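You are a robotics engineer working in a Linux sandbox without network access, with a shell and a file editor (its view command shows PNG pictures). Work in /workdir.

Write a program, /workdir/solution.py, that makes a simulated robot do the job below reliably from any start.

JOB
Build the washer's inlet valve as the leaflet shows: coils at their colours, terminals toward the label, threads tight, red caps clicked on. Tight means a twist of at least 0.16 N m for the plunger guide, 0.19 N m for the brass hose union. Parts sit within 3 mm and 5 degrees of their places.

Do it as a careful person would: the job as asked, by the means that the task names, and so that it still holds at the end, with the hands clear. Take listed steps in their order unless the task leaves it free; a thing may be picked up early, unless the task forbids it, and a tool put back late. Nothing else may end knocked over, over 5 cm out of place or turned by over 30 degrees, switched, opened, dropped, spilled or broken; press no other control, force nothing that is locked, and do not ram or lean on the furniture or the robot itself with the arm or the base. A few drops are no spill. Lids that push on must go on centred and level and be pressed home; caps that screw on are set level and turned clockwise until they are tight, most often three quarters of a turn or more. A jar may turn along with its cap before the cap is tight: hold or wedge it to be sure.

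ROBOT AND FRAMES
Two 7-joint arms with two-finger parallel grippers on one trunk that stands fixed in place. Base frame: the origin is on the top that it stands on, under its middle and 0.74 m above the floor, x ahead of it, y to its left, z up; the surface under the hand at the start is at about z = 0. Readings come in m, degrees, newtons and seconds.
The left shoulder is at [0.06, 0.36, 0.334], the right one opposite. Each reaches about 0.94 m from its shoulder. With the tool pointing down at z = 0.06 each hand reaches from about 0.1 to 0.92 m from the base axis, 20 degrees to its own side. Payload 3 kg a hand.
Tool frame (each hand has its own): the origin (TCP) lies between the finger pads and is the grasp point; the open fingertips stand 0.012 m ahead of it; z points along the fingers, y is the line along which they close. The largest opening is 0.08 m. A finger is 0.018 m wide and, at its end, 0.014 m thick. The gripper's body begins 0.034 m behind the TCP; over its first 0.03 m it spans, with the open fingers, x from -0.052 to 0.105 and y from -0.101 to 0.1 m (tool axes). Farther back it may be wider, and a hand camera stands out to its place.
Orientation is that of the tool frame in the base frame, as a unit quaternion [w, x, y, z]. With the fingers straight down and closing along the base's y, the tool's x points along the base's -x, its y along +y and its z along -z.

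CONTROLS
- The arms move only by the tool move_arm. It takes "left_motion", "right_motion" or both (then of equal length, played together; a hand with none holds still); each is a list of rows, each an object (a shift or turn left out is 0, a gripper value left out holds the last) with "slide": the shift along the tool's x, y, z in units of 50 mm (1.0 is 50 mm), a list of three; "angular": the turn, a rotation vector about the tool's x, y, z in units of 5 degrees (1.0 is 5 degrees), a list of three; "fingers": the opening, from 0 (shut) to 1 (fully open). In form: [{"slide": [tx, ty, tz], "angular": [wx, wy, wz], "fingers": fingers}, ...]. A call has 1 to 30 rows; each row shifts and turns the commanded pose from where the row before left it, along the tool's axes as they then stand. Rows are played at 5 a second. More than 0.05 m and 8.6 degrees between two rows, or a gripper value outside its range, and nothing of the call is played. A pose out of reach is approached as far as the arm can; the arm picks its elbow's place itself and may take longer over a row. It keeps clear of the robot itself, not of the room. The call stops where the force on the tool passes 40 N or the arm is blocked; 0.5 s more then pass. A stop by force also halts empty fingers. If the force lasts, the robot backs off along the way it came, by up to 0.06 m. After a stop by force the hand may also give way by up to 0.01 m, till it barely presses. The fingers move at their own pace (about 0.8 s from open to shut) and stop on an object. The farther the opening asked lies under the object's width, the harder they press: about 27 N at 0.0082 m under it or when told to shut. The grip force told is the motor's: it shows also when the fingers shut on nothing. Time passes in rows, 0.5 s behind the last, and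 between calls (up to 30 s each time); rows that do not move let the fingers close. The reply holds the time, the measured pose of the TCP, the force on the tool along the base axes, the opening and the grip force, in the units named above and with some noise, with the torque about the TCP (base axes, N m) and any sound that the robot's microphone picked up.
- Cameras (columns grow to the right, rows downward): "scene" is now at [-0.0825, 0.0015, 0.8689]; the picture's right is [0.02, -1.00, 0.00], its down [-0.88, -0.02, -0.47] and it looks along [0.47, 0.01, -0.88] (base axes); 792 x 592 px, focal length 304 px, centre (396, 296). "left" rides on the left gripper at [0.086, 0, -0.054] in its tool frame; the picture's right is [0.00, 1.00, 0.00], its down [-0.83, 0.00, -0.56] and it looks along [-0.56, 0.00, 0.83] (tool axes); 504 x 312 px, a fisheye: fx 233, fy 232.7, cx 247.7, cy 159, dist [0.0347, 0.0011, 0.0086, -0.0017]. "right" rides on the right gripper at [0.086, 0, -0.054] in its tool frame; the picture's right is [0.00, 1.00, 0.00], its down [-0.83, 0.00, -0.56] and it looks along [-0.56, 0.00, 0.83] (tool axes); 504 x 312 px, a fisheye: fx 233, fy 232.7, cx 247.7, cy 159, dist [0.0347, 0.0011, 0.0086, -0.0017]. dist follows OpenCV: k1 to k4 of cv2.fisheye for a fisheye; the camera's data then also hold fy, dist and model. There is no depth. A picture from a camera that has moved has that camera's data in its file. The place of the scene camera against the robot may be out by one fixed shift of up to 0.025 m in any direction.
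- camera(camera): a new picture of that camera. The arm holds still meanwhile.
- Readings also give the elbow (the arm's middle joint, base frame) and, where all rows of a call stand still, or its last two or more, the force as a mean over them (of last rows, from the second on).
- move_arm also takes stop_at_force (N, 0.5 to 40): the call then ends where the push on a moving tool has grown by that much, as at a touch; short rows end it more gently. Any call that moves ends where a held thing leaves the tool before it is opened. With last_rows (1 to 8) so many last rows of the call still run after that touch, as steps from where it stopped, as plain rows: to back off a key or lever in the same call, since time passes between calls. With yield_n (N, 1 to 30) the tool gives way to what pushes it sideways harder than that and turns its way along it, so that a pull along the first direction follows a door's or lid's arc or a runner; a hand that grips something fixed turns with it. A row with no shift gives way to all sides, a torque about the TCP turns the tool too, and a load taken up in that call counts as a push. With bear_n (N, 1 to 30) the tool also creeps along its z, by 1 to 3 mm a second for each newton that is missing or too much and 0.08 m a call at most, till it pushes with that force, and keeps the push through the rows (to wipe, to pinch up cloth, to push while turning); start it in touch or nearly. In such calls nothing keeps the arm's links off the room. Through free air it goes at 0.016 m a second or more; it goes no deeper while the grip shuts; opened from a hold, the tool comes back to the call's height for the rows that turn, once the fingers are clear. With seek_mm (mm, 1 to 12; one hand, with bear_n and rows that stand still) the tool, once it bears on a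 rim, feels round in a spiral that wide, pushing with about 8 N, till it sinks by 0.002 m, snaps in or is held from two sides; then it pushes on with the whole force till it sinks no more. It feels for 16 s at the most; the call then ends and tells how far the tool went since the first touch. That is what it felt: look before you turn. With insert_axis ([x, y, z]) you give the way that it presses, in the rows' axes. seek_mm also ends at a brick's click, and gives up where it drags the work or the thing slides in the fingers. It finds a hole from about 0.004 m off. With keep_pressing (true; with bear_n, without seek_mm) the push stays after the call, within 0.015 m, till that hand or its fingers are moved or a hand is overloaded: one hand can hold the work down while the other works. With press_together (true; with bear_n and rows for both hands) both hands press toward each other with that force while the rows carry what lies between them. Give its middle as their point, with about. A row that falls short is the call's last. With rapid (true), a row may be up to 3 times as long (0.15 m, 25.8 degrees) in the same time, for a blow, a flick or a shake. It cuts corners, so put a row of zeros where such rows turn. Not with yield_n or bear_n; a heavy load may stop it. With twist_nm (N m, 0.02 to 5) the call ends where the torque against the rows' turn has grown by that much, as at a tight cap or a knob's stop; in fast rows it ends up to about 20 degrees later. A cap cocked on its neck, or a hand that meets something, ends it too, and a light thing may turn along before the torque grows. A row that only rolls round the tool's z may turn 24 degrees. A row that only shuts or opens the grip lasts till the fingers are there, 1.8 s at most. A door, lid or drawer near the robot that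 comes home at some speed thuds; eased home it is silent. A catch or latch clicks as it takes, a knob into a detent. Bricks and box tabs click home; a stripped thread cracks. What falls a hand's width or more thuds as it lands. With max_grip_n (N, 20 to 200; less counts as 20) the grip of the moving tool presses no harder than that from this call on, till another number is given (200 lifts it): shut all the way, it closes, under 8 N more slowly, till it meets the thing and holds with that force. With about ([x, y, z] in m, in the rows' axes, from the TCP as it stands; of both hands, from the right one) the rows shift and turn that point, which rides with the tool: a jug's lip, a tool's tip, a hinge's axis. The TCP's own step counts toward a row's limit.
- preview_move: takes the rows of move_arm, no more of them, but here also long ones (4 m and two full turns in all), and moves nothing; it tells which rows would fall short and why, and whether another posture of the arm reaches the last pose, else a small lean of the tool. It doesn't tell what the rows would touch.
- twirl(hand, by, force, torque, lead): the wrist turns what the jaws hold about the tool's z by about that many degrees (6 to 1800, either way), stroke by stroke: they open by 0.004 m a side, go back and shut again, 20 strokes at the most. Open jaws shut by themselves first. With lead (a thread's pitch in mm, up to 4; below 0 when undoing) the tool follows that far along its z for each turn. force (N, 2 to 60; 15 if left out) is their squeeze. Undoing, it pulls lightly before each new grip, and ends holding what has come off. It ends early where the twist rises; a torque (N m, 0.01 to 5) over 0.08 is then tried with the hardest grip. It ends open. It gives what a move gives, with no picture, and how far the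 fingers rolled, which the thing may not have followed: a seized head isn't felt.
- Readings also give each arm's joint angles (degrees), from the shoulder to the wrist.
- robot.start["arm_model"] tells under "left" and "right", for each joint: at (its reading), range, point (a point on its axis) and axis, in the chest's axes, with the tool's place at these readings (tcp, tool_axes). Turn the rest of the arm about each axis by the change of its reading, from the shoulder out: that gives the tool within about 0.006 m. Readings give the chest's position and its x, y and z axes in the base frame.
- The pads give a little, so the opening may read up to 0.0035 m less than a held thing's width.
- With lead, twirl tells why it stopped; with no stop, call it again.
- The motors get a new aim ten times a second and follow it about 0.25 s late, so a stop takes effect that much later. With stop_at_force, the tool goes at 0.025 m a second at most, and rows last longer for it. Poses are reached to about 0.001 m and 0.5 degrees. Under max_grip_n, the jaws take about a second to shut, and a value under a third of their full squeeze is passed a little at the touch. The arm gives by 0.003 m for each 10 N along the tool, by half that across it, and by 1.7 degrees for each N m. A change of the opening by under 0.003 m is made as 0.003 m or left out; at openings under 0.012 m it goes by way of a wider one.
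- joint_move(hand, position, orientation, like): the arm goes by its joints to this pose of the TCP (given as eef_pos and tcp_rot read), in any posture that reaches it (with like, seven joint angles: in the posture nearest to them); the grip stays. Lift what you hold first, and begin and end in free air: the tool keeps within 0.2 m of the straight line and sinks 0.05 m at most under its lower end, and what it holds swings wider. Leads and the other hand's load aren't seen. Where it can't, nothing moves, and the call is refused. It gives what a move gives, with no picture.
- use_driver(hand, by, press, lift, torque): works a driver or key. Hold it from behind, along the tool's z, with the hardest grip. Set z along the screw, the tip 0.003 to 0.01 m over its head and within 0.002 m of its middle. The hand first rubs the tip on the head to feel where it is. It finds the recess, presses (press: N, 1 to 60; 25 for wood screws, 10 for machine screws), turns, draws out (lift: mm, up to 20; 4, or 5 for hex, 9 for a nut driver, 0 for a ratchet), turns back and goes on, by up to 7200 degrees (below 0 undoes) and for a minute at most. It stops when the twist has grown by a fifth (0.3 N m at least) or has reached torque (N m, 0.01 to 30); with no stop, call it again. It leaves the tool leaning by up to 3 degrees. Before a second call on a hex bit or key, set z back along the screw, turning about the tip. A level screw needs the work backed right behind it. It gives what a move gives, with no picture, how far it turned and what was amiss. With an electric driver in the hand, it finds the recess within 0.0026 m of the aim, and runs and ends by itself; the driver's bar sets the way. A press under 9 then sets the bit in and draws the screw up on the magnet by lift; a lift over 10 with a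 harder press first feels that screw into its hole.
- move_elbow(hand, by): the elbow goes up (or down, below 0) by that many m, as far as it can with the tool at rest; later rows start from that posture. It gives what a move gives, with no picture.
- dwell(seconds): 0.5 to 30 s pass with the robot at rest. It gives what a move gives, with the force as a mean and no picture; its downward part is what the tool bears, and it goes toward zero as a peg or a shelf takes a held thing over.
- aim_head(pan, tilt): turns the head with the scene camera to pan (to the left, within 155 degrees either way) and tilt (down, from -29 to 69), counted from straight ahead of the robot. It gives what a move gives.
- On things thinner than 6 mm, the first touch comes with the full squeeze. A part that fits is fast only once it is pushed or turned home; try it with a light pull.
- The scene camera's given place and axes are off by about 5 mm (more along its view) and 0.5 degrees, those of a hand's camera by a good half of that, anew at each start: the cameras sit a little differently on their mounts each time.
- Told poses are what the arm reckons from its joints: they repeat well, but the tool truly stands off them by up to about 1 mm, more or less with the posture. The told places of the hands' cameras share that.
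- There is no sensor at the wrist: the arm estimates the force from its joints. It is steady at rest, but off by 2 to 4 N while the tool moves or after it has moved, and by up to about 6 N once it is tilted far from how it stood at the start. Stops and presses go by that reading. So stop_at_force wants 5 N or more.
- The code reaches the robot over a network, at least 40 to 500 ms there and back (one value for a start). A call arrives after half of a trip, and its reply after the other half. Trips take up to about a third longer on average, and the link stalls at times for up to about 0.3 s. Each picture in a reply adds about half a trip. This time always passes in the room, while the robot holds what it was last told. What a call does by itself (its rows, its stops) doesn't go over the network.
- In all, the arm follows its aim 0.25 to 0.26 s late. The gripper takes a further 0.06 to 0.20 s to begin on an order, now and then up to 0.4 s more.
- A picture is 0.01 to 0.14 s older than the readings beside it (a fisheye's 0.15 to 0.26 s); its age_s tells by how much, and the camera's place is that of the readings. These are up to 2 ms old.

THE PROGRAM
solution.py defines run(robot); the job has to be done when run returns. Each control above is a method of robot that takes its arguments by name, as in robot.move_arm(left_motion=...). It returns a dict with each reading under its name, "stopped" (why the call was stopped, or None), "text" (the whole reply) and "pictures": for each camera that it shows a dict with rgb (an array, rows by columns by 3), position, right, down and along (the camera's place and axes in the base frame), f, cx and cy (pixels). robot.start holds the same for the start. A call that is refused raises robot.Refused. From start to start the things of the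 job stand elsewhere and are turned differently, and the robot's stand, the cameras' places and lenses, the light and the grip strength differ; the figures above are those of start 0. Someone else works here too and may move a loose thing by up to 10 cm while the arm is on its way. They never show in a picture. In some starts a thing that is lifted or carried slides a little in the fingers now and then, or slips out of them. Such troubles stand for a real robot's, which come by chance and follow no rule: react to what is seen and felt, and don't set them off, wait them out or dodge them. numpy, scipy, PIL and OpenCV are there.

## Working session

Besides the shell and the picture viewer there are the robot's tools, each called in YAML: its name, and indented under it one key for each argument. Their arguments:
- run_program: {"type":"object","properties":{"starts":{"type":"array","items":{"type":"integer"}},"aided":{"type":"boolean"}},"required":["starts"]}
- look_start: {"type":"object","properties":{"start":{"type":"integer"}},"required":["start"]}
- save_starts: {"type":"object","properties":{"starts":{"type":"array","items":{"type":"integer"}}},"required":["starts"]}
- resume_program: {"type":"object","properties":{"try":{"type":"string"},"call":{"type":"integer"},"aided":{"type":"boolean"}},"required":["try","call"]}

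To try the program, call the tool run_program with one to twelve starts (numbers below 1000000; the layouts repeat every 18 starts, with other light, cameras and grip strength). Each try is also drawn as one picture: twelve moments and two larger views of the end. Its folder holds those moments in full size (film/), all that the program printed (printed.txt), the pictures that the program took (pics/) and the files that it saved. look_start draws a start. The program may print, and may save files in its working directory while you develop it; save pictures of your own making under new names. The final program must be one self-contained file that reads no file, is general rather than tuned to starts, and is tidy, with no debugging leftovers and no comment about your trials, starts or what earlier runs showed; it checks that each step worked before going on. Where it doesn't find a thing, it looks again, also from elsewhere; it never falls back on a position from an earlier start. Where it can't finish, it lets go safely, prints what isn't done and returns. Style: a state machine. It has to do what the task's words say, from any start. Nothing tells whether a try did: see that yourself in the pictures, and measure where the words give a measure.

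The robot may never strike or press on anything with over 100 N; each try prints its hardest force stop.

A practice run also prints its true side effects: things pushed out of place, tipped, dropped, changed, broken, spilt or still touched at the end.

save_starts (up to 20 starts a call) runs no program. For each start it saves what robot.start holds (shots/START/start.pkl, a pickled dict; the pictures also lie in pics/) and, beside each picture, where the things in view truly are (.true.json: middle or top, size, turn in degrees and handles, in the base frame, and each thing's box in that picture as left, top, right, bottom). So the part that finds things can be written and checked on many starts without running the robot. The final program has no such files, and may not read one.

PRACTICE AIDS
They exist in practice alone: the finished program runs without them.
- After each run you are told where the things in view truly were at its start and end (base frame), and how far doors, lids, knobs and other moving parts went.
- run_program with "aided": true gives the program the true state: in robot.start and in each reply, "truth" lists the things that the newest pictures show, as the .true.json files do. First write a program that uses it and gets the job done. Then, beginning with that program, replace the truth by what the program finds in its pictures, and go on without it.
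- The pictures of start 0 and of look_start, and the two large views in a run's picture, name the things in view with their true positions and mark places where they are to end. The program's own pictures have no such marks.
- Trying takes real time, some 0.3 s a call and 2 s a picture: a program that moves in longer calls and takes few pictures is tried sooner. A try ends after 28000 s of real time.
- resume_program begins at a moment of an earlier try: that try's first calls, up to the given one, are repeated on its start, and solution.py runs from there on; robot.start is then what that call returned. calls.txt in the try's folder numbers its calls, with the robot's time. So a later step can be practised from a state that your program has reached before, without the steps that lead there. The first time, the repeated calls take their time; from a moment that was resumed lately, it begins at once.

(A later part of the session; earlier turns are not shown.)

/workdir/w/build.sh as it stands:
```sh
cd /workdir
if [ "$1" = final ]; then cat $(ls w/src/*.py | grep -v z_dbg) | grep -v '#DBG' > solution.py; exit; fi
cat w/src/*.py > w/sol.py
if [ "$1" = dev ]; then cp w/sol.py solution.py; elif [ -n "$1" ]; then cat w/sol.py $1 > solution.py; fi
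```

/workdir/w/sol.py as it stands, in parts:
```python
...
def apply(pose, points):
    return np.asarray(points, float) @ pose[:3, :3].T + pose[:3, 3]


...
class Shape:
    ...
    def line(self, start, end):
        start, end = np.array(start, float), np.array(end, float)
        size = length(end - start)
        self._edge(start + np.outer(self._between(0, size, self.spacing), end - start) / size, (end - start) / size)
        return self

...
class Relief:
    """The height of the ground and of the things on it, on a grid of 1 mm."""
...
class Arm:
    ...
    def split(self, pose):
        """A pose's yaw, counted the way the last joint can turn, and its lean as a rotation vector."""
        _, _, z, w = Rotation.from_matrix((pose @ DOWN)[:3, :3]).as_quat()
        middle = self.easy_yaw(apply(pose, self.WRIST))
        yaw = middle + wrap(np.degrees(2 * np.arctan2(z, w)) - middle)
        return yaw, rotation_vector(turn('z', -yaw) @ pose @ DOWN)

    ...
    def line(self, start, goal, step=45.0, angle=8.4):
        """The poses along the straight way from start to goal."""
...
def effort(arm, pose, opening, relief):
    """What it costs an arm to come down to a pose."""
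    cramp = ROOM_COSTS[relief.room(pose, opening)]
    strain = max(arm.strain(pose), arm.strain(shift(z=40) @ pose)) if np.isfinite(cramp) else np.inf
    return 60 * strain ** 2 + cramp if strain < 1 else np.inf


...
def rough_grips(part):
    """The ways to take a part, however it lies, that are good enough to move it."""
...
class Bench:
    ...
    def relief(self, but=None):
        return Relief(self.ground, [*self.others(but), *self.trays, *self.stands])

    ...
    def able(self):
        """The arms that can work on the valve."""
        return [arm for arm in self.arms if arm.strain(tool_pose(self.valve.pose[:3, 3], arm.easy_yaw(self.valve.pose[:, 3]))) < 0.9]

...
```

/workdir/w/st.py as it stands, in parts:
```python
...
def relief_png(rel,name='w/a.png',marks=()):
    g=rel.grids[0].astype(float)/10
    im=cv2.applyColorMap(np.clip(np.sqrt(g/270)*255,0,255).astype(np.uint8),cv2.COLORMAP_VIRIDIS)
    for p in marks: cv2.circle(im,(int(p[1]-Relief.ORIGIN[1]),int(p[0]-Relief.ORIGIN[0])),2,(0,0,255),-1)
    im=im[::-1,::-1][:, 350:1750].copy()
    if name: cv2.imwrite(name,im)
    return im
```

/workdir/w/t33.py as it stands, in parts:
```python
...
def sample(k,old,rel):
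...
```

```bash
cd /workdir; sed -n 1,280p w/src/i_job.py
```

```text
# ---------------------------------------------------------------- the job

class State(Enum):
    FIND_VALVE = auto()
    SURVEY = auto()
    CHOOSE = auto()
    SEARCH = auto()
    LOCATE = auto()
    GRASP = auto()
    INSERT = auto()
    SET_DOWN = auto()
    CHECK = auto()
    SQUARE = auto()
    RUN_DOWN = auto()
    TIGHTEN = auto()
    RECOVER = auto()
    FINISH = auto()
    DONE = auto()


class Job:
    """Each state is a method of the same name that gives the next state. A Trouble leads to RECOVER."""
    TRIES = 16        # so many plans and troubles are borne for one part
    SLIPPING = 22     # N: with this grip the fingers slip on a nut at about twice the twist that counts as tight

    def __init__(self, robot):
        self.robot, self.bench = robot, Bench(robot)
        self.steps = None                       # what is still to be fitted
        self.plan, self.origin = None, None     # the move under way, and where its part was taken from
        self.hold = None                        # the part's pose in the tool's frame
        self.near_view, self.valve = None, None
        self.leads, self.mirages = [], []       # where to look for missing parts, and where one was seen but not got
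        self.resume, self.tries = State.FIND_VALVE, 0

    def run(self):
        state = State.FIND_VALVE
        state = dev_resume(self, state)  #DBG
        while state is not State.DONE:
            dev_save(self, state)  #DBG
            try:
                state = getattr(self, state.name.lower())()
            except (Trouble, self.robot.Refused) as trouble:
                print(f'{state.name}: {trouble}')
                say(f'!! {state.name}: {trouble}')  #DBG
                self.tries += 1
                if isinstance(trouble, Dropped) and self.hold is not None:
                    self.hold = None
                    self.lose(self.arm.pose[:3, 3])
                state = State.DONE if state is State.FINISH else State.RECOVER if self.tries < self.TRIES else State.FINISH
        if self.steps is None:
            print('Not done: nothing has been fitted.')
        elif self.steps:
            print('Not done:', ', '.join(place.kind.name for step in self.steps for place in step))
        else:
            print('The inlet valve is built.')

    @property
    def arm(self):
        return self.bench.arm

    def find_valve(self):
        """Looks with the head, with the arms put elsewhere each time, till the valve shows plainly."""
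        bench, found = self.bench, []
        lookouts = [(), *((arm, arm.parking) for arm in bench.arms[::-1]),
                    *((arm, tool_pose((420, 50 * arm.sign, 380), -40 * arm.sign)) for arm in bench.arms)]
        bench.arm, bench.valve, bench.ground = None, None, TALLEST
        for lookout in lookouts:
            if lookout:
                for arm in bench.arms:
                    if arm is not lookout[0]:
                        bench.park(arm)
                bench.travel(*lookout)
            view = View(self.robot.camera(camera='scene')['pictures']['scene'])
            found.append(find_valve(view, (220, -750), (560, 750), 3, (-8, 0, 8)))
            say('scene', found[-1][0], found[-1][1].pose[:2, 3])  #DBG
            if found[-1][0] > 0.3:
                break
        bench.valve = max(found, key=lambda pair: pair[0])[1]
        bench.ground = np.maximum(wall(bench.valve, 150), 115)
        if not bench.able():
            raise Trouble('no valve is seen within reach')
        bench.use(min(bench.able(), key=lambda arm: length(bench.valve.pose[:2, 3] - arm.shoulder)))
        self.resume = State.SURVEY
        return State.SURVEY

    def survey(self):
        """Finds the bar, the trays, the free bench, the parts on the trays and the colours of the seats."""
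        bench, valve = self.bench, self.bench.valve
        views, yaw = list(bench.views), heading(valve.pose[:, 0])
        for side in (1, -1):
            views += bench.look_at(apply(valve.pose, (-40, 270 * side, 0)), 300, yaw + 20 * self.tries)
            if side > 0:
                views += bench.look_at(apply(valve.pose, (-20, 0, 30)), 200, yaw + 20 * self.tries, 15)
        colours = seat_colours(views, valve)
        bars = spot(views, BAR.shape, [turn('z', yaw + turned) for turned in range(-30, 31, 4)],
                    apply(valve.pose, grid((60, -90), (170, 90), 2.5)) + REST_TOP * UP, 1, [valve])
        if not colours or not bars or bars[0][0] < BAR.least:
            raise Trouble('the bar or the coloured dots are not seen')
        bench.loose = [Part(BAR.shape, bars[0][1].pose, BAR)]
        bench.stands = [Thing(RESTS, shift(z=-REST_TOP) @ bars[0][1].pose)]
        bench.trays, _ = map_bench(views, valve, bench.loose + bench.stands)
        if len(bench.trays) < 2:
            raise Trouble('the trays are not seen')
        bench.ground = wall(valve, 150) + 70
        close = [view for tray in bench.trays for view in self.look_over(tray)]
        bench.trays, bench.ground = map_bench(views + close, valve, bench.loose + bench.stands)
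        self.steps = leaflet(colours)
        places = np.vstack([apply(tray.pose, grid(*(tray.shape.boxes[0][:2].T * 0.9), 1.5)) for tray in bench.trays])
        bench.loose += find_parts(close, self.missing(), places + TRAY_FLOOR * UP, [valve])
        bench.stands += [Thing(HOLDER, part.pose) for part in bench.loose if part.kind is PLUNGER]
        say('survey', colours, [kind.name for kind in self.missing()], self.arm.reading['time'])  #DBG
        self.lose(*(apply(tray.pose, (along, 0, 0)) for tray in bench.trays for along in (-70, 70)))
        self.tries = 0
        return State.CHOOSE

    def look_over(self, tray):
        ends = sorted((apply(tray.pose, (along, 0, 10)) for along in (-85, 0, 85)), key=lambda point: point[0])
        return [view for point in ends for view in self.bench.look_at(point, 190)]

    def lose(self, *points):
        """Notes that parts may be missing: they are to be looked for round the points, and then all over the bench."""
        everywhere = apply(self.bench.valve.pose, grid((-200, -320), (120, 320), 160))
        self.leads = 2 * [*points, *sorted(everywhere, key=lambda point: length(point - points[0]))]

    def missing(self):
        kinds = [place.kind for step in self.steps for place in step]
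        for part in self.bench.loose:
            kinds.remove(part.kind)
        return kinds

    def seat(self, place, height, valve=None):
        """The pose of a part at its place, with its foot at that height."""
        return (self.bench.valve.pose if valve is None else valve) @ shift(z=height - place.kind.home) @ place.pose

    def fitting(self, relief, part):
        """The easiest plan that fits a part, or None. A part that is at an open place of its kind stays with that place."""
        kind = part.kind
        place = min((place for step in self.steps for place in step if place.kind is kind),
                    key=lambda place: apart(self.seat(place, 0), part.pose) > 25)
        twins = kind.twins if kind is BAR else [np.eye(4)] if kind.sides else [turn('z', yaw) for yaw in range(0, 360, 15)]
        targets = [(0, self.seat(place, kind.rest) @ twin) for twin in twins]
        plan = self.bench.plan(exact_grips(part), lambda _: targets, relief)
        return plan and replace(plan, place=place)

    def next_plan(self):
        """The plan to go on with, or None.

        The bar is moved first of all if the coils would keep the hand from it. A part that lies on the valve goes before
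        the others of its step. A part that can't be fitted as it is taken is set down elsewhere first."""
        bench = self.bench
        earlier = [place for step in itertools.takewhile(lambda step: step[0].kind is not BAR, self.steps) for place in step]
        for bar in (part for part in bench.loose if part.kind is BAR and earlier):
            left = [part for part in bench.loose if part is not bar and all(part.kind is not place.kind for place in earlier)]
            built = [Thing(place.shape, self.seat(place, place.kind.home)) for place in earlier]
            later = Relief(bench.ground, [bench.valve, *bench.trays, *bench.stands, *bench.fitted, *left, *built])
            plan = None if self.fitting(later, bar) else bench.shunt(bar, functools.partial(self.fitting, later))
            if plan:
                return plan
        parts = [part for part in bench.loose if any(part.kind is place.kind for place in self.steps[0])]
        parts = [part for part in parts if part.pose[2, 3] > 30] or parts
        plans = [self.fitting(bench.relief(part), part) for part in parts]
        if not any(plans):
            plans = [bench.shunt(part, functools.partial(self.fitting, bench.relief(part))) for part in parts]
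        return min(filter(None, plans), key=lambda plan: plan.cost, default=None)

    def choose(self):
        """Picks the next move, and makes sure that the arm reaches both its ends."""
        self.resume = State.CHOOSE
        if self.steps and self.missing() and self.leads:
            return State.SEARCH
        self.tries += 1
        if not self.steps or self.tries > self.TRIES:
            return State.FINISH
        for _ in range(20):
            self.plan = self.next_plan()
            if not self.plan:
                break
            p = self.plan; say(f'== [{self.robot.n}] {p.part.kind.name} t{p.arm.reading["time"]:.0f}', p.arm.side, f'cost {p.cost:.0f} at', p.part.pose[:3, 3], f'lean {lean(p.part.pose):.0f}>{lean(p.target):.0f} yaw {p.arm.split(p.take)[0]:.0f}>{p.arm.split(p.target @ p.grip)[0]:.0f} tilt {np.degrees(np.arcsin(p.take[2, 0])):.0f}>{np.degrees(np.arcsin((p.target @ p.grip)[2, 0])):.0f} aside {p.aside} to', p.target[:3, 3], 'q3', p.arm.reading[p.arm.side + '_joint angles'][2])  #DBG
            if self.bench.rehearse(self.plan):
                return State.LOCATE
        if not self.plan and not any(arm.barred for arm in self.bench.arms):
            print('The next part is not found or can not be taken.')
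            return State.FINISH
        for arm in self.bench.arms:
            arm.barred.clear()
        self.tries += 3
        raise Trouble('no arm reaches the next part')

    def haunts(self, kind, centre, radius, step):
        """Where round a centre a stray part may have its foot: on any surface, in a holder, or part way into its seat."""
        nooks = [self.seat(place, height)[:3, 3] + offset for place in self.steps[0] if place.kind is kind
                 for height in np.arange(kind.rest, kind.entry, 3) for offset in grid((-4, -4), (4, 4), 2)]
        nooks += [stand.pose[:3, 3] for stand in self.bench.stands if stand.shape is HOLDER and kind is PLUNGER
                  and all(apart(stand.pose, part.pose) > 5 for part in self.bench.loose)]
        return np.vstack([self.bench.surface(centre, radius, step), *(nook for nook in nooks if length((nook - centre)[:2]) < radius)])

    def search(self):
        """Looks round the next lead for the missing parts, and at each likely one again from close by."""
        bench, centre = self.bench, self.leads.pop(0)
        if len(bench.surface(centre, 120, 10)) < 40:
            return State.CHOOSE
        others = bench.others() + bench.stands
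        yaws = sorted(wrap(40 * len(self.leads) + np.array([0, 120, 240])))
        views = [view.discount(others) for view in bench.look_round(centre * (1, 1, 0) + 20 * UP, 220, yaws)]
        for kind in self.missing():
            found = find_stray(views, kind, lies(kind), self.haunts(kind, centre, 120, 2), others, 5)
            say(f'search {kind.name}', centre, *(f'{score:.2f}@{thing.middle.round()}/{lean(thing.pose):.0f}' for score, thing in found))  #DBG
            found = [thing for score, thing in found if score > 0.17 and sum(length(thing.middle - point) < 10 for point in self.mirages) < 3]
            for thing in found[:3]:
                if self.confirm(thing, kind):
                    break
        return State.CHOOSE

    def confirm(self, thing, kind):
        """Looks at a thing from both its ends and from the side. Gives whether it is a part of that kind, which is noted."""
        bench = self.bench
        others = bench.others() + bench.stands
        yaws = sorted(wrap(heading(thing.pose[:, 2]) + np.array([0, 90, 180])))
        views = [view.discount(others) for view in bench.look_round(thing.middle, 200 if kind is BAR else 120, yaws)]
        foot = np.array([*thing.middle[:2], thing.skin[:, 2].min()])
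        places = np.vstack([foot + grid((-3, -3), (3, 3), 1), self.haunts(kind, foot, 6, 1)])
        ends = [thing.pose, thing.pose @ shift(z=thing.shape.height) @ turn('x', 180)][:2 if kind.shape.cones else 1]
        groups = [[shift(*-foot) @ pose] for pose in ends] + [list(group) for _, group in itertools.groupby(lies(kind), lambda pose: round(lean(pose)))]
        found = [pair for group in groups for pair in find_stray(views, kind, group, places, others)]
        score, thing = max(found, key=lambda pair: pair[0], default=(0, None))
        say('   confirm', *(f'{score:.2f}@{thing.middle.round(1)}/{lean(thing.pose):.0f}' for score, thing in found))  #DBG
        [snap('confirm', view, [thing], thing.middle, 60, 2) for view in views if thing]  #DBG
        if score > 0.3:
            bench.loose.append(settle(thing, kind))
        return score > 0.3

    def locate(self):
        """Looks at the part and its neighbours from just above it."""
        bench, plan = self.bench, self.plan
        part, kind = plan.part, plan.part.kind
        bench.use(plan.arm)
        bench.travel(self.arm, shift(z=max(45, part.skin[:, 2].max() + 32 - plan.take[2, 3])) @ plan.take)
        self.arm.fingers(80 if kind.sides else 50)
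        view = self.near_view = self.arm.look()
        places, spread = part.pose[:3, 3] + grid((-6, -6), (6, 6), 1), (1.5, 1.5, 0, 0, 0, 6 * (kind.sides > 0 or not part.upright))
        found = spot([view], part.shape.bare, [attitude(part.pose)], places, 1, bench.others(part), spread=spread)
        gone = [other for other in bench.loose if other is not part and apart(other.pose, part.pose) < 100
                and is_gone(view, other, bench.others(other))]
        say('   locate', [(round(float(s), 2), six(part.pose, t.pose)) for s, t in found], [other.kind.name for other in gone])  #DBG
        if not found or found[0][0] < 0.3:
            gone.append(part)
        if gone:
            snap('lost', view, gone, part.middle, 150, 2)  #DBG
            bench.loose = [other for other in bench.loose if other not in gone]
            self.lose(*(other.pose[:3, 3] for other in gone))
            raise Trouble(f'the {gone[0].kind.name} is no longer where it was')
        part.pose = found[0][1].pose
        return State.GRASP

    def grasp(self):
        """Comes down round the part, shuts the fingers on it and lifts it."""
        bench, plan, arm = self.bench, self.plan, self.arm
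        part, kind = plan.part, plan.part.kind
        arm.fingers(plan.opening)
        arm.go(arm.line(arm.pose, shift(z=part.skin[:, 2].max() + 20 - plan.take[2, 3]) @ plan.take, 10))
        if arm.lower(plan.take, 2.5, 8) and arm.pose[2, 3] > plan.take[2, 3] + 2:
            say('   met', six(plan.take, arm.pose), arm.reading[arm.side + '_wrist_force'], arm.reading['stopped'])  #DBG
            arm.barred.append(plan.take)
            raise Trouble('the fingers met something on their way down')
        view = arm.look()
        before = part.pose  #DBG
        fit(part, [self.near_view, view], [1, 1, 0.7, 0, 0, 2 * bool(kind.sides)], bench.others(part), (2, 1.5, 1.2))
        snap('grasp', view, [part], part.middle)  #DBG
        hold = inverse(arm.pose) @ part.pose
        say('   grasp', rate([view], part, bench.others(part)), 'refit', six(before, part.pose), 'off', six(inverse(plan.grip), hold))  #DBG
        hold[:3, :3], hold[1, 3] = inverse(plan.grip)[:3, :3], inverse(plan.grip)[1, 3]
        for _ in range(3):
            arm.fingers(kind.width - kind.squeeze)
            say('   width', arm.opening, plan.width, arm.reading[arm.side + '_grasp_force'])  #DBG
            if arm.opening < plan.width + 2 or not plan.place:
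                break
            arm.fingers(plan.opening)      # a finger has caught the wider part below
            arm.rise(1.2)
```

```bash
cd /workdir; sed -n 281,520p w/src/i_job.py; cat w/src/z_dbg.py; cat w/r_res.py; cat w/t33.py
```

```text
            hold[:3, 3] -= 1.2 * arm.pose[2, :3]
        bench.loose.remove(part)
        self.origin = part.pose
        self.lose(part.middle)
        self.mirages.append(part.middle)
        if kind is not DIAPHRAGM and (not arm.holding or (plan.place and arm.opening < plan.width - 4)):
            raise Trouble(f'the fingers have not shut on the {kind.name} as they should')
        if not arm.lift(24):
            raise Trouble(f'the {kind.name} does not come along')
        self.hold = hold
        self.look_in_hand()
        self.mirages.pop()
        return State.INSERT if plan.place else State.SET_DOWN

    def carry(self, target):
        self.bench.travel(self.arm, target @ inverse(self.hold), apply(self.hold, self.plan.part.shape.skin[:, :3]))

    def look_in_hand(self):
        """Takes a picture, and learns from it how the part sits in the fingers, in which it may have slid."""
        view, part, tool = self.arm.look(), self.plan.part, self.arm.pose
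        part.pose = tool @ self.hold
        fit_height(part, [view], np.arange(-11, 5, 1.0))
        pivot = shift(*tool[:3, 3]) @ turn('z', heading(np.cross(tool[:3, 1], UP)))
        fit(part, [view], [0.5, 0.3, 0.5, 0, 1.5, 0.3 * bool(part.kind.sides)], reaches=(3, 2, 1.2, 1.2), pivot=pivot)
        say('   in hand', rate_edges([view], part), rate([view], part), six(pivot, part.pose @ inverse(tool @ self.hold) @ pivot), self.arm.opening, self.arm.reading[self.arm.side + '_grasp_force'])  #DBG
        snap('hand', view, [part], part.middle, 70, 2)  #DBG
        if not self.arm.holding and (part.kind is not DIAPHRAGM or rate_edges([view], part) < 0.3):      # soft, it is hardly felt
            raise Dropped(f'the {part.kind.name} is not in the fingers')
        self.hold = inverse(tool) @ part.pose
        return view

    def refit_valve(self, view, others):
        """The valve's pose as the working arm reckons it here."""
        valve = Thing(VALVE, self.arm.valve)
        fit(valve, [view], [0.5, 0.5, 0.3, 0, 0, 0.15], [*self.bench.fitted, *others], (2, 1.5, 1.2))
        say('   valve', six(self.arm.valve, valve.pose))  #DBG
        return valve.pose

    def sink(self, target, leeway):
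        """Lowers the part till it touches, and feels for the way in where it catches. Gives whether it got to the target."""
        arm = self.arm

        def over():
            return (arm.pose @ self.hold)[2, 3] - target[2, 3]

        arm.lower(shift(z=-2) @ target @ inverse(self.hold))
        say('   touch', over(), (arm.pose @ self.hold - target)[:2, 3], arm.reading[arm.side + '_wrist_force'], bool(arm.reading['stopped']), arm.heard)  #DBG
        if over() > leeway:
            self.look_in_hand()
        for _ in range(3):
            if over() > leeway:
                arm.press(9, seek_mm=3)
                say('   seek', over(), (arm.pose @ self.hold - target)[:2, 3], arm.reading['stopped'], arm.heard)  #DBG
            if over() > leeway:
                arm.lower(shift(z=-2 - over()) @ arm.pose)
            if apart(arm.pose @ self.hold, target) > 5:
                return False
        return over() <= leeway

    def insert(self):
        """Lowers the part onto its place; a cap is pressed till it clicks."""
        arm, plan, kind = self.arm, self.plan, self.plan.part.kind
        self.carry(shift(z=kind.entry + 12 - kind.rest) @ plan.target)
        view = self.look_in_hand()
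        self.valve = self.refit_valve(view, [plan.part])
        snap('hover', view, [plan.part, Thing(VALVE, self.valve), *self.bench.fitted], None, s=2)  #DBG
        target = self.valve @ inverse(self.bench.valve.pose) @ plan.target
        for height in (7, 3):
            arm.lower(shift(z=kind.entry + height - kind.rest) @ target @ inverse(self.hold))
        if not self.sink(target, 5 if kind is CAP else 1.5):
            arm.barred.append(plan.target @ plan.grip)
            raise Trouble(f'the {kind.name} does not go in')
        for force in (17, 24, 30):
            if kind is CAP and not arm.heard:
                arm.press(force)
                say('   press', force, (arm.pose @ self.hold - target)[:3, 3], arm.heard)  #DBG
        if kind is CAP and not arm.heard:
            raise Trouble('the cap does not click')
        self.resume = State.CHECK
        self.let_go()
        return State.CHECK

    def let_go(self):
        self.hold = None
        self.arm.fingers(self.plan.width + 6)
        self.arm.rise(self.plan.part.shape.height - self.plan.part.kind.tips + 25)

    def set_down(self):
        """Puts the part down. Unless it was upright all along, it is then looked for anew."""
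        plan, part = self.plan, self.plan.part
        self.carry(shift(z=14) @ plan.target)
        self.look_in_hand()
        self.arm.lower(shift(z=4) @ plan.target @ inverse(self.hold), 2)
        self.sink(plan.target, 6)
        part.pose = shift(*(self.arm.pose @ self.hold - plan.target)[:2, 3]) @ plan.target
        self.lose(part.middle)
        if part.upright and part.shape is part.kind.shape:
            self.bench.loose.append(part)
        self.let_go()
        return State.CHOOSE

    def seated(self, height):
        """The part if it shows at its place with its foot at that height, if need be from other sides too; else None."""
        bench, kind = self.bench, self.plan.part.kind
        due = self.seat(self.plan.place, height, self.valve)
        self.arm.fingers(60)
        views, others = [self.arm.look()], bench.others()
        for yaw in (0, -70, 70, None):
            part = Thing(kind.shape, due)
            fit_height(part, views, np.arange(-4, 13, 1.0), others)
            fit(part, views, [0.5, 0.5, 1.5, 0, 0, 3 * bool(kind.sides)], others)
            say('   check', rate_edges(views, part, others), rate(views, part, others), six(due, part.pose))  #DBG
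            snap('check', views[-1], [part, *others[:1 + len(bench.fitted)]], part.middle, 90, 2)  #DBG
            if rate_edges(views, part, others) > 0.33 and apart(part.pose, due) < 1.5 and -3.5 < part.pose[2, 3] - height < 2:
                return part
            if yaw is not None:
                views += bench.look_at(part.middle, 130, yaw, unlike=views)
        return None

    def check(self):
        """Looks whether the part stands at its place. If not, it is looked for like a fallen one."""
        kind = self.plan.part.kind
        part = self.seated(kind.rest)
        if not part:
            self.resume = State.CHOOSE
            self.lose(self.plan.target[:3, 3])
            raise Trouble(f'the {kind.name} is not seen at its place')
        if kind.sides == 4 and abs(heading((inverse(self.valve) @ part.pose)[:, 0])) > 1.3 + 0.15 * self.tries:
            return State.SQUARE
        return State.RUN_DOWN if kind.home < kind.rest else self.tick_off()

    def square(self):
        """Turns a coil true, which may roll on its guide as it is let go, by bringing the fingers just onto its faces."""
        arm, kind = self.plan.arm, self.plan.part.kind
        self.tries += 2
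        if self.tries > self.TRIES:
            raise Trouble(f'the {kind.name} does not stay true')
        grip = self.seat(self.plan.place, kind.rest, self.valve) @ self.plan.grip
        self.bench.use(arm)
        arm.fingers(kind.width + 8)
        self.bench.travel(arm, shift(z=25) @ grip)
        if arm.lower(grip, 2) and arm.pose[2, 3] > grip[2, 3] + 1.5:
            raise Trouble('the fingers met something on their way down')
        arm.fingers(kind.width)
        self.let_go()
        return State.CHECK

    def tick_off(self):
        place = self.plan.place
        self.bench.fitted.append(Part(place.shape, self.seat(place, place.kind.home), place.kind))
        self.steps[0].remove(place)
        self.steps = [step for step in self.steps if step]
        self.tries = 0
        return State.CHOOSE

    def straddle(self, grip, width, angle):
        """Brings the open fingers down round the part at its place, turned so that a stroke has room. Gives that pose."""
        arm, kind = self.plan.arm, self.plan.part.kind
        self.bench.use(arm)
        grip = self.bench.stroke(arm, grip, width + 8, angle)
        say('   stroke', arm.split(grip)[0], self.bench.relief().room(grip, width + 8))  #DBG
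        arm.fingers(width + 10)
        self.bench.travel(arm, shift(z=kind.rest + kind.shape.height + 25 - grip[2, 3]) @ grip)
        if arm.lower(shift(z=9) @ grip, 2.5, 8) or (arm.lower(grip) and arm.pose[2, 3] > grip[2, 3] + 2):
            say('   met', six(grip, arm.pose), arm.reading[arm.side + '_wrist_force'], arm.reading['stopped'])  #DBG
            raise Trouble('the fingers met something on their way down')
        return grip

    def run_down(self):
        """Spins the part down its thread by its slim top, which leaves room for long strokes."""
        self.resume = State.RUN_DOWN
        arm, kind = self.plan.arm, self.plan.part.kind
        angle, depth = 180 if kind is GUIDE else 80, kind.rest - kind.home
        grip = self.straddle(self.seat(self.plan.place, kind.rest, self.valve) @ grip_pose(kind, 0), kind.width, angle)
        for sunk in np.arange(0, depth + 1, PITCH * angle / 360):
            arm.step(shift(z=-min(sunk, depth)) @ grip)
            arm.fingers(0, self.SLIPPING)
            stopped = arm.screw(angle, 5)
            say('   run', sunk, stopped, arm.pose[2, 3] - grip[2, 3], arm.reading[arm.side + '_wrist_force'], arm.opening, arm.heard) if stopped or arm.heard else None  #DBG
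            arm.fingers(kind.width + 8)
        arm.rise(kind.shape.height - kind.tips + 20)
        return State.TIGHTEN

    def tighten(self):
        """Turns the part by its nut till the twist rises twice running, and each time on till the fingers slip."""
        arm, kind = self.plan.arm, self.plan.part.kind
        grip = self.straddle(self.seat(self.plan.place, kind.home, self.valve) @ tool_pose((0, 0, kind.shape.height - 31)), NUT, 30)
        rises = 0
        for _ in range(20):
            arm.fingers(0, self.SLIPPING)
            rises = rises + 1 if 'torque' in (arm.screw(20, 2, twist_nm=0.2) or '') else 0
            say('   turn', rises, six(grip, arm.pose), arm.opening, (arm.reading['stopped'] or '')[:60], arm.heard)  #DBG
            arm.screw(10, 2)
            arm.fingers(NUT + 8)
            if rises == 2:
                break
            arm.step(grip)
        arm.rise(68)
        if rises < 2 or not self.seated(kind.home):
            self.tries += 4
            raise Trouble(f'the {kind.name} is not tight at its seat')
        return self.tick_off()

    def recover(self):
        """Puts a part that is still held back where it came from; else lets go and takes the hand up."""
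        if self.hold is not None:
            self.plan = replace(self.plan, target=self.origin, place=None)
            return State.SET_DOWN
        arm = self.arm
        if arm and arm.pose[2, 3] < 150:
            if arm.holding:
                arm.fingers(arm.opening + 8)
            arm.rise(min(50, 155 - arm.pose[2, 3]))
        return self.resume

    def finish(self):
        """Sets down what is still held, and parks the hands."""
        if self.hold is not None:
            with contextlib.suppress(Trouble):
                self.arm.lower(shift(z=-self.arm.pose[2, 3]) @ self.arm.pose, 2)
            self.let_go()
        for arm in self.bench.arms:
            if arm.holding:
                arm.fingers(arm.opening + 8)
            try:
                self.bench.park(arm)
            except Trouble:
                self.bench.straighten(arm)
        return State.DONE


def run(robot):
    robot = Counted(robot)  #DBG
    Job(robot).run()
#DBG-FILE
import time as _time
np.set_printoptions(suppress=True, precision=1, linewidth=220)
import os as _os
def say(*a):
    t=' '.join(f'{x:.2f}' if isinstance(x,(float,np.floating)) else str(x) for x in a)
    if _os.getcwd()=='/workdir' and _os.environ.get('DEV'): print(t)
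    else: open('log.txt','a').write(t+'\n')
_n=[0]
def snap(name,view,things,centre=None,r=60,s=3):
    im=view.rgb[...,::-1].astype(np.float32);o=np.zeros(2)
    if centre is not None:
        c=view.project(centre).astype(int);im=cv2.getRectSubPix(im,(2*r+1,2*r+1),(float(c[0]),float(c[1])));o=c-r
    im=cv2.resize(np.clip(im*230/np.percentile(im,98),0,255).astype(np.uint8),None,fx=s,fy=s,interpolation=cv2.INTER_CUBIC)
    for t in things:
        for p in ((view.edges(t,[u for u in things if u is not t]+view.covers)[1]-o+0.5)*s-0.5): cv2.circle(im,(int(round(p[0])),int(round(p[1]))),0,(0,255,255),-1)
    _n[0]+=1
    im=im[::-1,::-1].copy();cv2.putText(im,f'{_n[0]} {name}',(3,13),0,0.45,(0,0,255),1)
    cv2.imwrite(f'dbg_{_n[0]:03d}_{name.replace(" ","_")}.jpg',im)
def six(a,b):
    d=inverse(a)@b;return np.r_[d[:3,3],rotation_vector(d)]
import pickle as _pickle
RESUME=None;_t0=_os.times()[4]
class Counted:
    def __init__(self,r): self._r=r;self.n=0;self.start=r.start;self.Refused=r.Refused
    def __getattr__(self,k):
        def f(**a):
            if self.n>1700 or _os.times()[4]-_t0>1500: raise SystemExit('dev limit')
            self.n+=1;return getattr(self._r,k)(**a)
        return f
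def _table(job):
    t={'robot':job.robot,'VALVE':VALVE,'RESTS':RESTS,'HOLDER':HOLDER}
    t.update({k:v for k,v in globals().items() if isinstance(v,type) and k in ('Thing','Part','Shape','Arm','Bench','Plan','View','Kind')})
    for k in [DIAPHRAGM,PLUNGER,GUIDE,BAR,CAP,LIMITER,STRAINER,UNION,*COILS.values()]: t[k.name]=k;t[k.name+' shape']=k.shape
    t.update({'S'+s.name:s for s in State});t.update({k.name+' fallen':v[0] for k,v in FALLEN.items() if v[0] is not k.shape})
    return t
def dev_save(job,state):
    if state.name not in('CHOOSE','RECOVER','SEARCH','RUN_DOWN','TIGHTEN'): return
    ids={id(v):k for k,v in _table(job).items()}
    class P(_pickle.Pickler):
        def persistent_id(self,o): return ids.get(id(o))
    d=dict(job.__dict__);d['near_view']=None;views=job.bench.views;job.bench.views=[None]*bool(views);g=job.bench.ground
    first=not _os.path.exists('ground.npz')
    if first and np.ndim(g): np.savez_compressed('ground.npz',g=np.float16(g))
    job.bench.ground=None
    P(open(f'st_{job.robot.n}.pkl','wb')).dump((state.name,job.robot.n,d));job.bench.views=views;job.bench.ground=g
    say(f'[{job.robot.n}]') if state.name!='CHOOSE' else None
def dev_dump(job,f,obj):
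    ids={id(v):k for k,v in _table(job).items()}
    class P(_pickle.Pickler):
        def persistent_id(self,o): return ids.get(id(o))
    P(open(f,'wb')).dump(obj)
def dev_read(job,f):
    t=_table(job)
    class U(_pickle.Unpickler):
        def persistent_load(self,k): return t[k]
    return U(open(f,'rb')).load()
def dev_load(job,f):
    t=_table(job)
    class U(_pickle.Unpickler):
        def persistent_load(self,k): return t[k]
    name,n,d=U(open(f,'rb')).load();job.__dict__.update(d);job.bench.ground=np.load(_os.path.dirname(f)+'/ground.npz')['g'].astype(float)
    job.robot.n=n;return State[name]
def dev_resume(job,state):
    if not RESUME: return state
    state=dev_load(job,RESUME)
    for a in job.bench.arms: a.call('dwell',seconds=0.5)
    return state
BARS={0:(482,-1),6:(465,13),7:(471,53),9:(461,37),11:(474,-2),13:(468,38),14:(461,6),17:(460,17)}
TESTS={0:['diaphragm','plunger'],6:['red cap','plunger guide'],7:['plunger','flow limiter'],9:['strainer','blue coil'],11:['diaphragm','hose union'],13:['plunger','red cap'],14:['plunger guide','clamp bar'],17:['flow limiter','diaphragm']}
def spin(job,state,stop):
    while state is not State.DONE and not stop(state):
        dev_save(job,state)
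        try: state=getattr(job,state.name.lower())()
        except (Trouble,job.robot.Refused) as t:
            say(f'!! {state.name}: {t}');job.tries+=1
            if isinstance(t,Dropped) and job.hold is not None: job.hold=None;job.lose(job.arm.pose[:3,3])
            state=State.RECOVER if job.tries<job.TRIES else State.DONE
        if state is State.FINISH: return state
    return state
def truth(job,kind,near):
    t=job.arm.reading.get('truth') or []
    t=[o for o in t if kind.name.split()[-1] in o['name'] and ('guide' in o['name'])==(kind is GUIDE)]
    say('   TRUTH',[(np.round(np.array(o['centre'])*1000),o['yaw'],o['tilt']) for o in sorted(t,key=lambda o:length(np.array(o['centre'][:2])*1000-near[:2]))[:3]])
def run(robot):
    robot=Counted(robot);job=Job(robot);b=job.bench
    spin(job,State.FIND_VALVE,lambda s:s is State.CHOOSE);dev_save(job,State.CHOOSE)
    bar=[p for p in b.loose if p.kind is BAR][0]
    lay=min(BARS,key=lambda k:length(bar.pose[:2,3]-BARS[k]));say('layout',lay)
    rng=np.random.default_rng(lay+SEED);allp=[p for s in job.steps for p in s]
    look=Arm.look
    for name in TESTS[lay]:
        place=[p for p in allp if p.kind.name==name][int(rng.integers(sum(p.kind.name==name for p in allp)))];kind=place.kind
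        every=b.loose+[s for s in b.stands if isinstance(s,Part)]
        part=max((p for p in every if p.kind is kind),key=lambda p:p.pose[0,3])
        b.stands=[s for s in b.stands if not isinstance(s,Part)]+[p for p in every if p is not part];b.loose=[part]
        job.steps=[[place]];job.tries=0;job.leads=[];job.mirages=[]
        say('#### test',name)
        spin(job,State.CHOOSE,lambda s:s in(State.INSERT,State.SET_DOWN))
        if job.hold is None: continue
        arm=job.arm;share=rng.uniform(0.1,0.75);p=job.origin[:3,3]*(1-share)+job.seat(place,0)[:3,3]*share
        load=apply(job.hold,kind.shape.skin[:,:3]);rel=b.relief()
        yaw=arm.split(arm.pose)[0]
        goal=tool_pose((p[0],p[1],200),yaw,0 if kind is BAR else 52)
        goal=shift(z=18-rel.gap(apply(goal,np.vstack([PALM,finger_points(30),load])),9))@goal
        try: b.travel(arm,goal,load)
        except Trouble as t: say('no tilt',t)
        job.hold=None;arm.fingers(70);say('dropped at',arm.pose[:3,3]);job.lose(arm.pose[:3,3]);arm.call('dwell',seconds=3)
        t0=_os.times()[4];state=State.RECOVER
        while state not in (State.DONE,State.FINISH):
            was=state;n=[0]
            def once(s): n[0]+=1;return n[0]>1
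            state=spin(job,state,once)
            if was is State.SEARCH: truth(job,kind,arm.pose[:3,3])
            if state is State.LOCATE and job.plan.place: break
            if _os.times()[4]-t0>520: break
        say('#### result',name,state.name,f'{_os.times()[4]-t0:.0f}s')
        if job.hold is not None: job.finish()
SEED=0
exec(open('/workdir/w/st.py').read())
J,_=state(sys.argv[1]);b=J.bench
b.loose=[p for p in b.loose if p.kind is not BAR]
rng=np.random.default_rng(1)
def sample(k,old,rel):
    while 1:
        s=rng.uniform(0,1);c=old.pose[:3,3]*(1-s)+b.valve.pose[:3,3]*s+np.r_[rng.normal(0,30,2),0];c[2]=rel.height(c)
        if c[2]>12.5: continue
        pose=shift(*c)@turn('z',rng.uniform(0,360))@min(lies(k),key=lambda q:abs(lean(q)-98))
        t=Thing(FALLEN[k][0],pose)
        ok=lambda t: rel.gap(t.skin)>-0.3 and rel.height(t.skin).min()==c[2]
        if not ok(t): continue
        if rng.uniform()<0.6:
            for i in range(60):
                u=Thing(t.shape,shift(*t.pose[:2,1])@t.pose)
                if not ok(u): break
                t=u
        return settle(t,k)
if __name__=='__main__':
  for name in sys.argv[2:]:
    old=[p for p in b.loose if p.kind.name==name][0];k=old.kind;b.loose.remove(old);rel=b.relief();res=[];t0=time.time()
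    for i in range(40):
        part=sample(k,old,rel);ways=rough_grips(part)
        f=lambda ws:any(np.isfinite(effort(a,w.take,w.opening,rel)) for w in ws for a in b.able())
        res.append((f([w for w in ways if w.play==5]),f(ways)))
    print(name,len(ways),np.mean(res,0).round(2).tolist(),f'{time.time()-t0:.0f}s',flush=True);b.loose.append(old)
```

```bash
cd /workdir; bash w/build.sh; cat w/st.py; ls runs/043_start24/st_* | sort -t_ -k3 -n | head -3; ls runs/041_start22/st_* | sort -t_ -k3 -n | head -3; nproc; free -g | head -2
```

```text
import os,sys,glob,re,time;os.environ['DEV']='1';os.chdir('/workdir')
exec(open('/workdir/w/sol.py').read())
class R: start={};Refused=Exception
def state(f):
    job=Job(Counted(R));st=dev_load(job,f);return job,st
def relief_png(rel,name='w/a.png',marks=()):
    g=rel.grids[0].astype(float)/10
    im=cv2.applyColorMap(np.clip(np.sqrt(g/270)*255,0,255).astype(np.uint8),cv2.COLORMAP_VIRIDIS)
    for p in marks: cv2.circle(im,(int(p[1]-Relief.ORIGIN[1]),int(p[0]-Relief.ORIGIN[0])),2,(0,0,255),-1)
    im=im[::-1,::-1][:, 350:1750].copy()
    if name: cv2.imwrite(name,im)
    return im
runs/043_start24/st_50.pkl
runs/043_start24/st_69.pkl
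runs/043_start24/st_92.pkl
runs/041_start22/st_49.pkl
runs/041_start22/st_50.pkl
runs/041_start22/st_51.pkl
2
               total        used        free      shared  buff/cache   available
Mem:               3           0           3           0           0           3
```

```bash
cd /workdir; timeout 400 python3 -u w/t33.py runs/043_start24/st_50.pkl plunger "red cap" "flow limiter" strainer diaphragm "plunger guide"
```

```text
plunger 1764 [0.6, 0.65] 39s
red cap 1296 [0.6, 0.62] 33s
flow limiter 1584 [0.88, 0.92] 21s
strainer 1428 [0.75, 0.85] 27s
diaphragm 1296 [0.78, 0.8] 27s
plunger guide 1872 [1.0, 1.0] 21s
```

```bash
cd /workdir; cat > w/t34.py <<'E'
exec(open('/workdir/w/t33.py').read().split("if __name__")[0])
ims=[]
for name in sys.argv[2:]:
    old=[p for p in b.loose if p.kind.name==name][0];k=old.kind;b.loose.remove(old);rel=b.relief();res=[];t0=time.time()
    bare=Relief(b.ground,[b.valve,*b.trays,*b.stands]);im=relief_png(rel,None)
    for i in range(50):
        part=sample(k,old,rel);ways=rough_grips(part)
        f=lambda r:any(np.isfinite(effort(a,w.take,w.opening,r)) for w in ways for a in b.able())
        c=0 if f(rel) else 1 if f(bare) else 2;res.append(c)
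        e=apply(part.pose,[(0,0,0),(0,0,k.shape.height)])
        px=[(int(1750-350-1-(p[1]-Relief.ORIGIN[1])+0)+350,int(799-(p[0]-Relief.ORIGIN[0]))) for p in e]
        px=[(int(2099-(p[1]-Relief.ORIGIN[1]))-350,int(799-(p[0]-Relief.ORIGIN[0]))) for p in e]
        cv2.line(im,*px,[(255,255,255),(0,200,255),(0,0,255)][c],2)
    print(name,np.bincount(res,minlength=3),flush=True);b.loose.append(old);ims.append(im[280:720,300:1100])
cv2.imwrite('w/a.png',np.vstack(ims))
E
timeout 400 python3 -u w/t34.py runs/043_start24/st_50.pkl plunger "red cap"
```

```text
plunger [34  1 15]
red cap [30  3 17]
```

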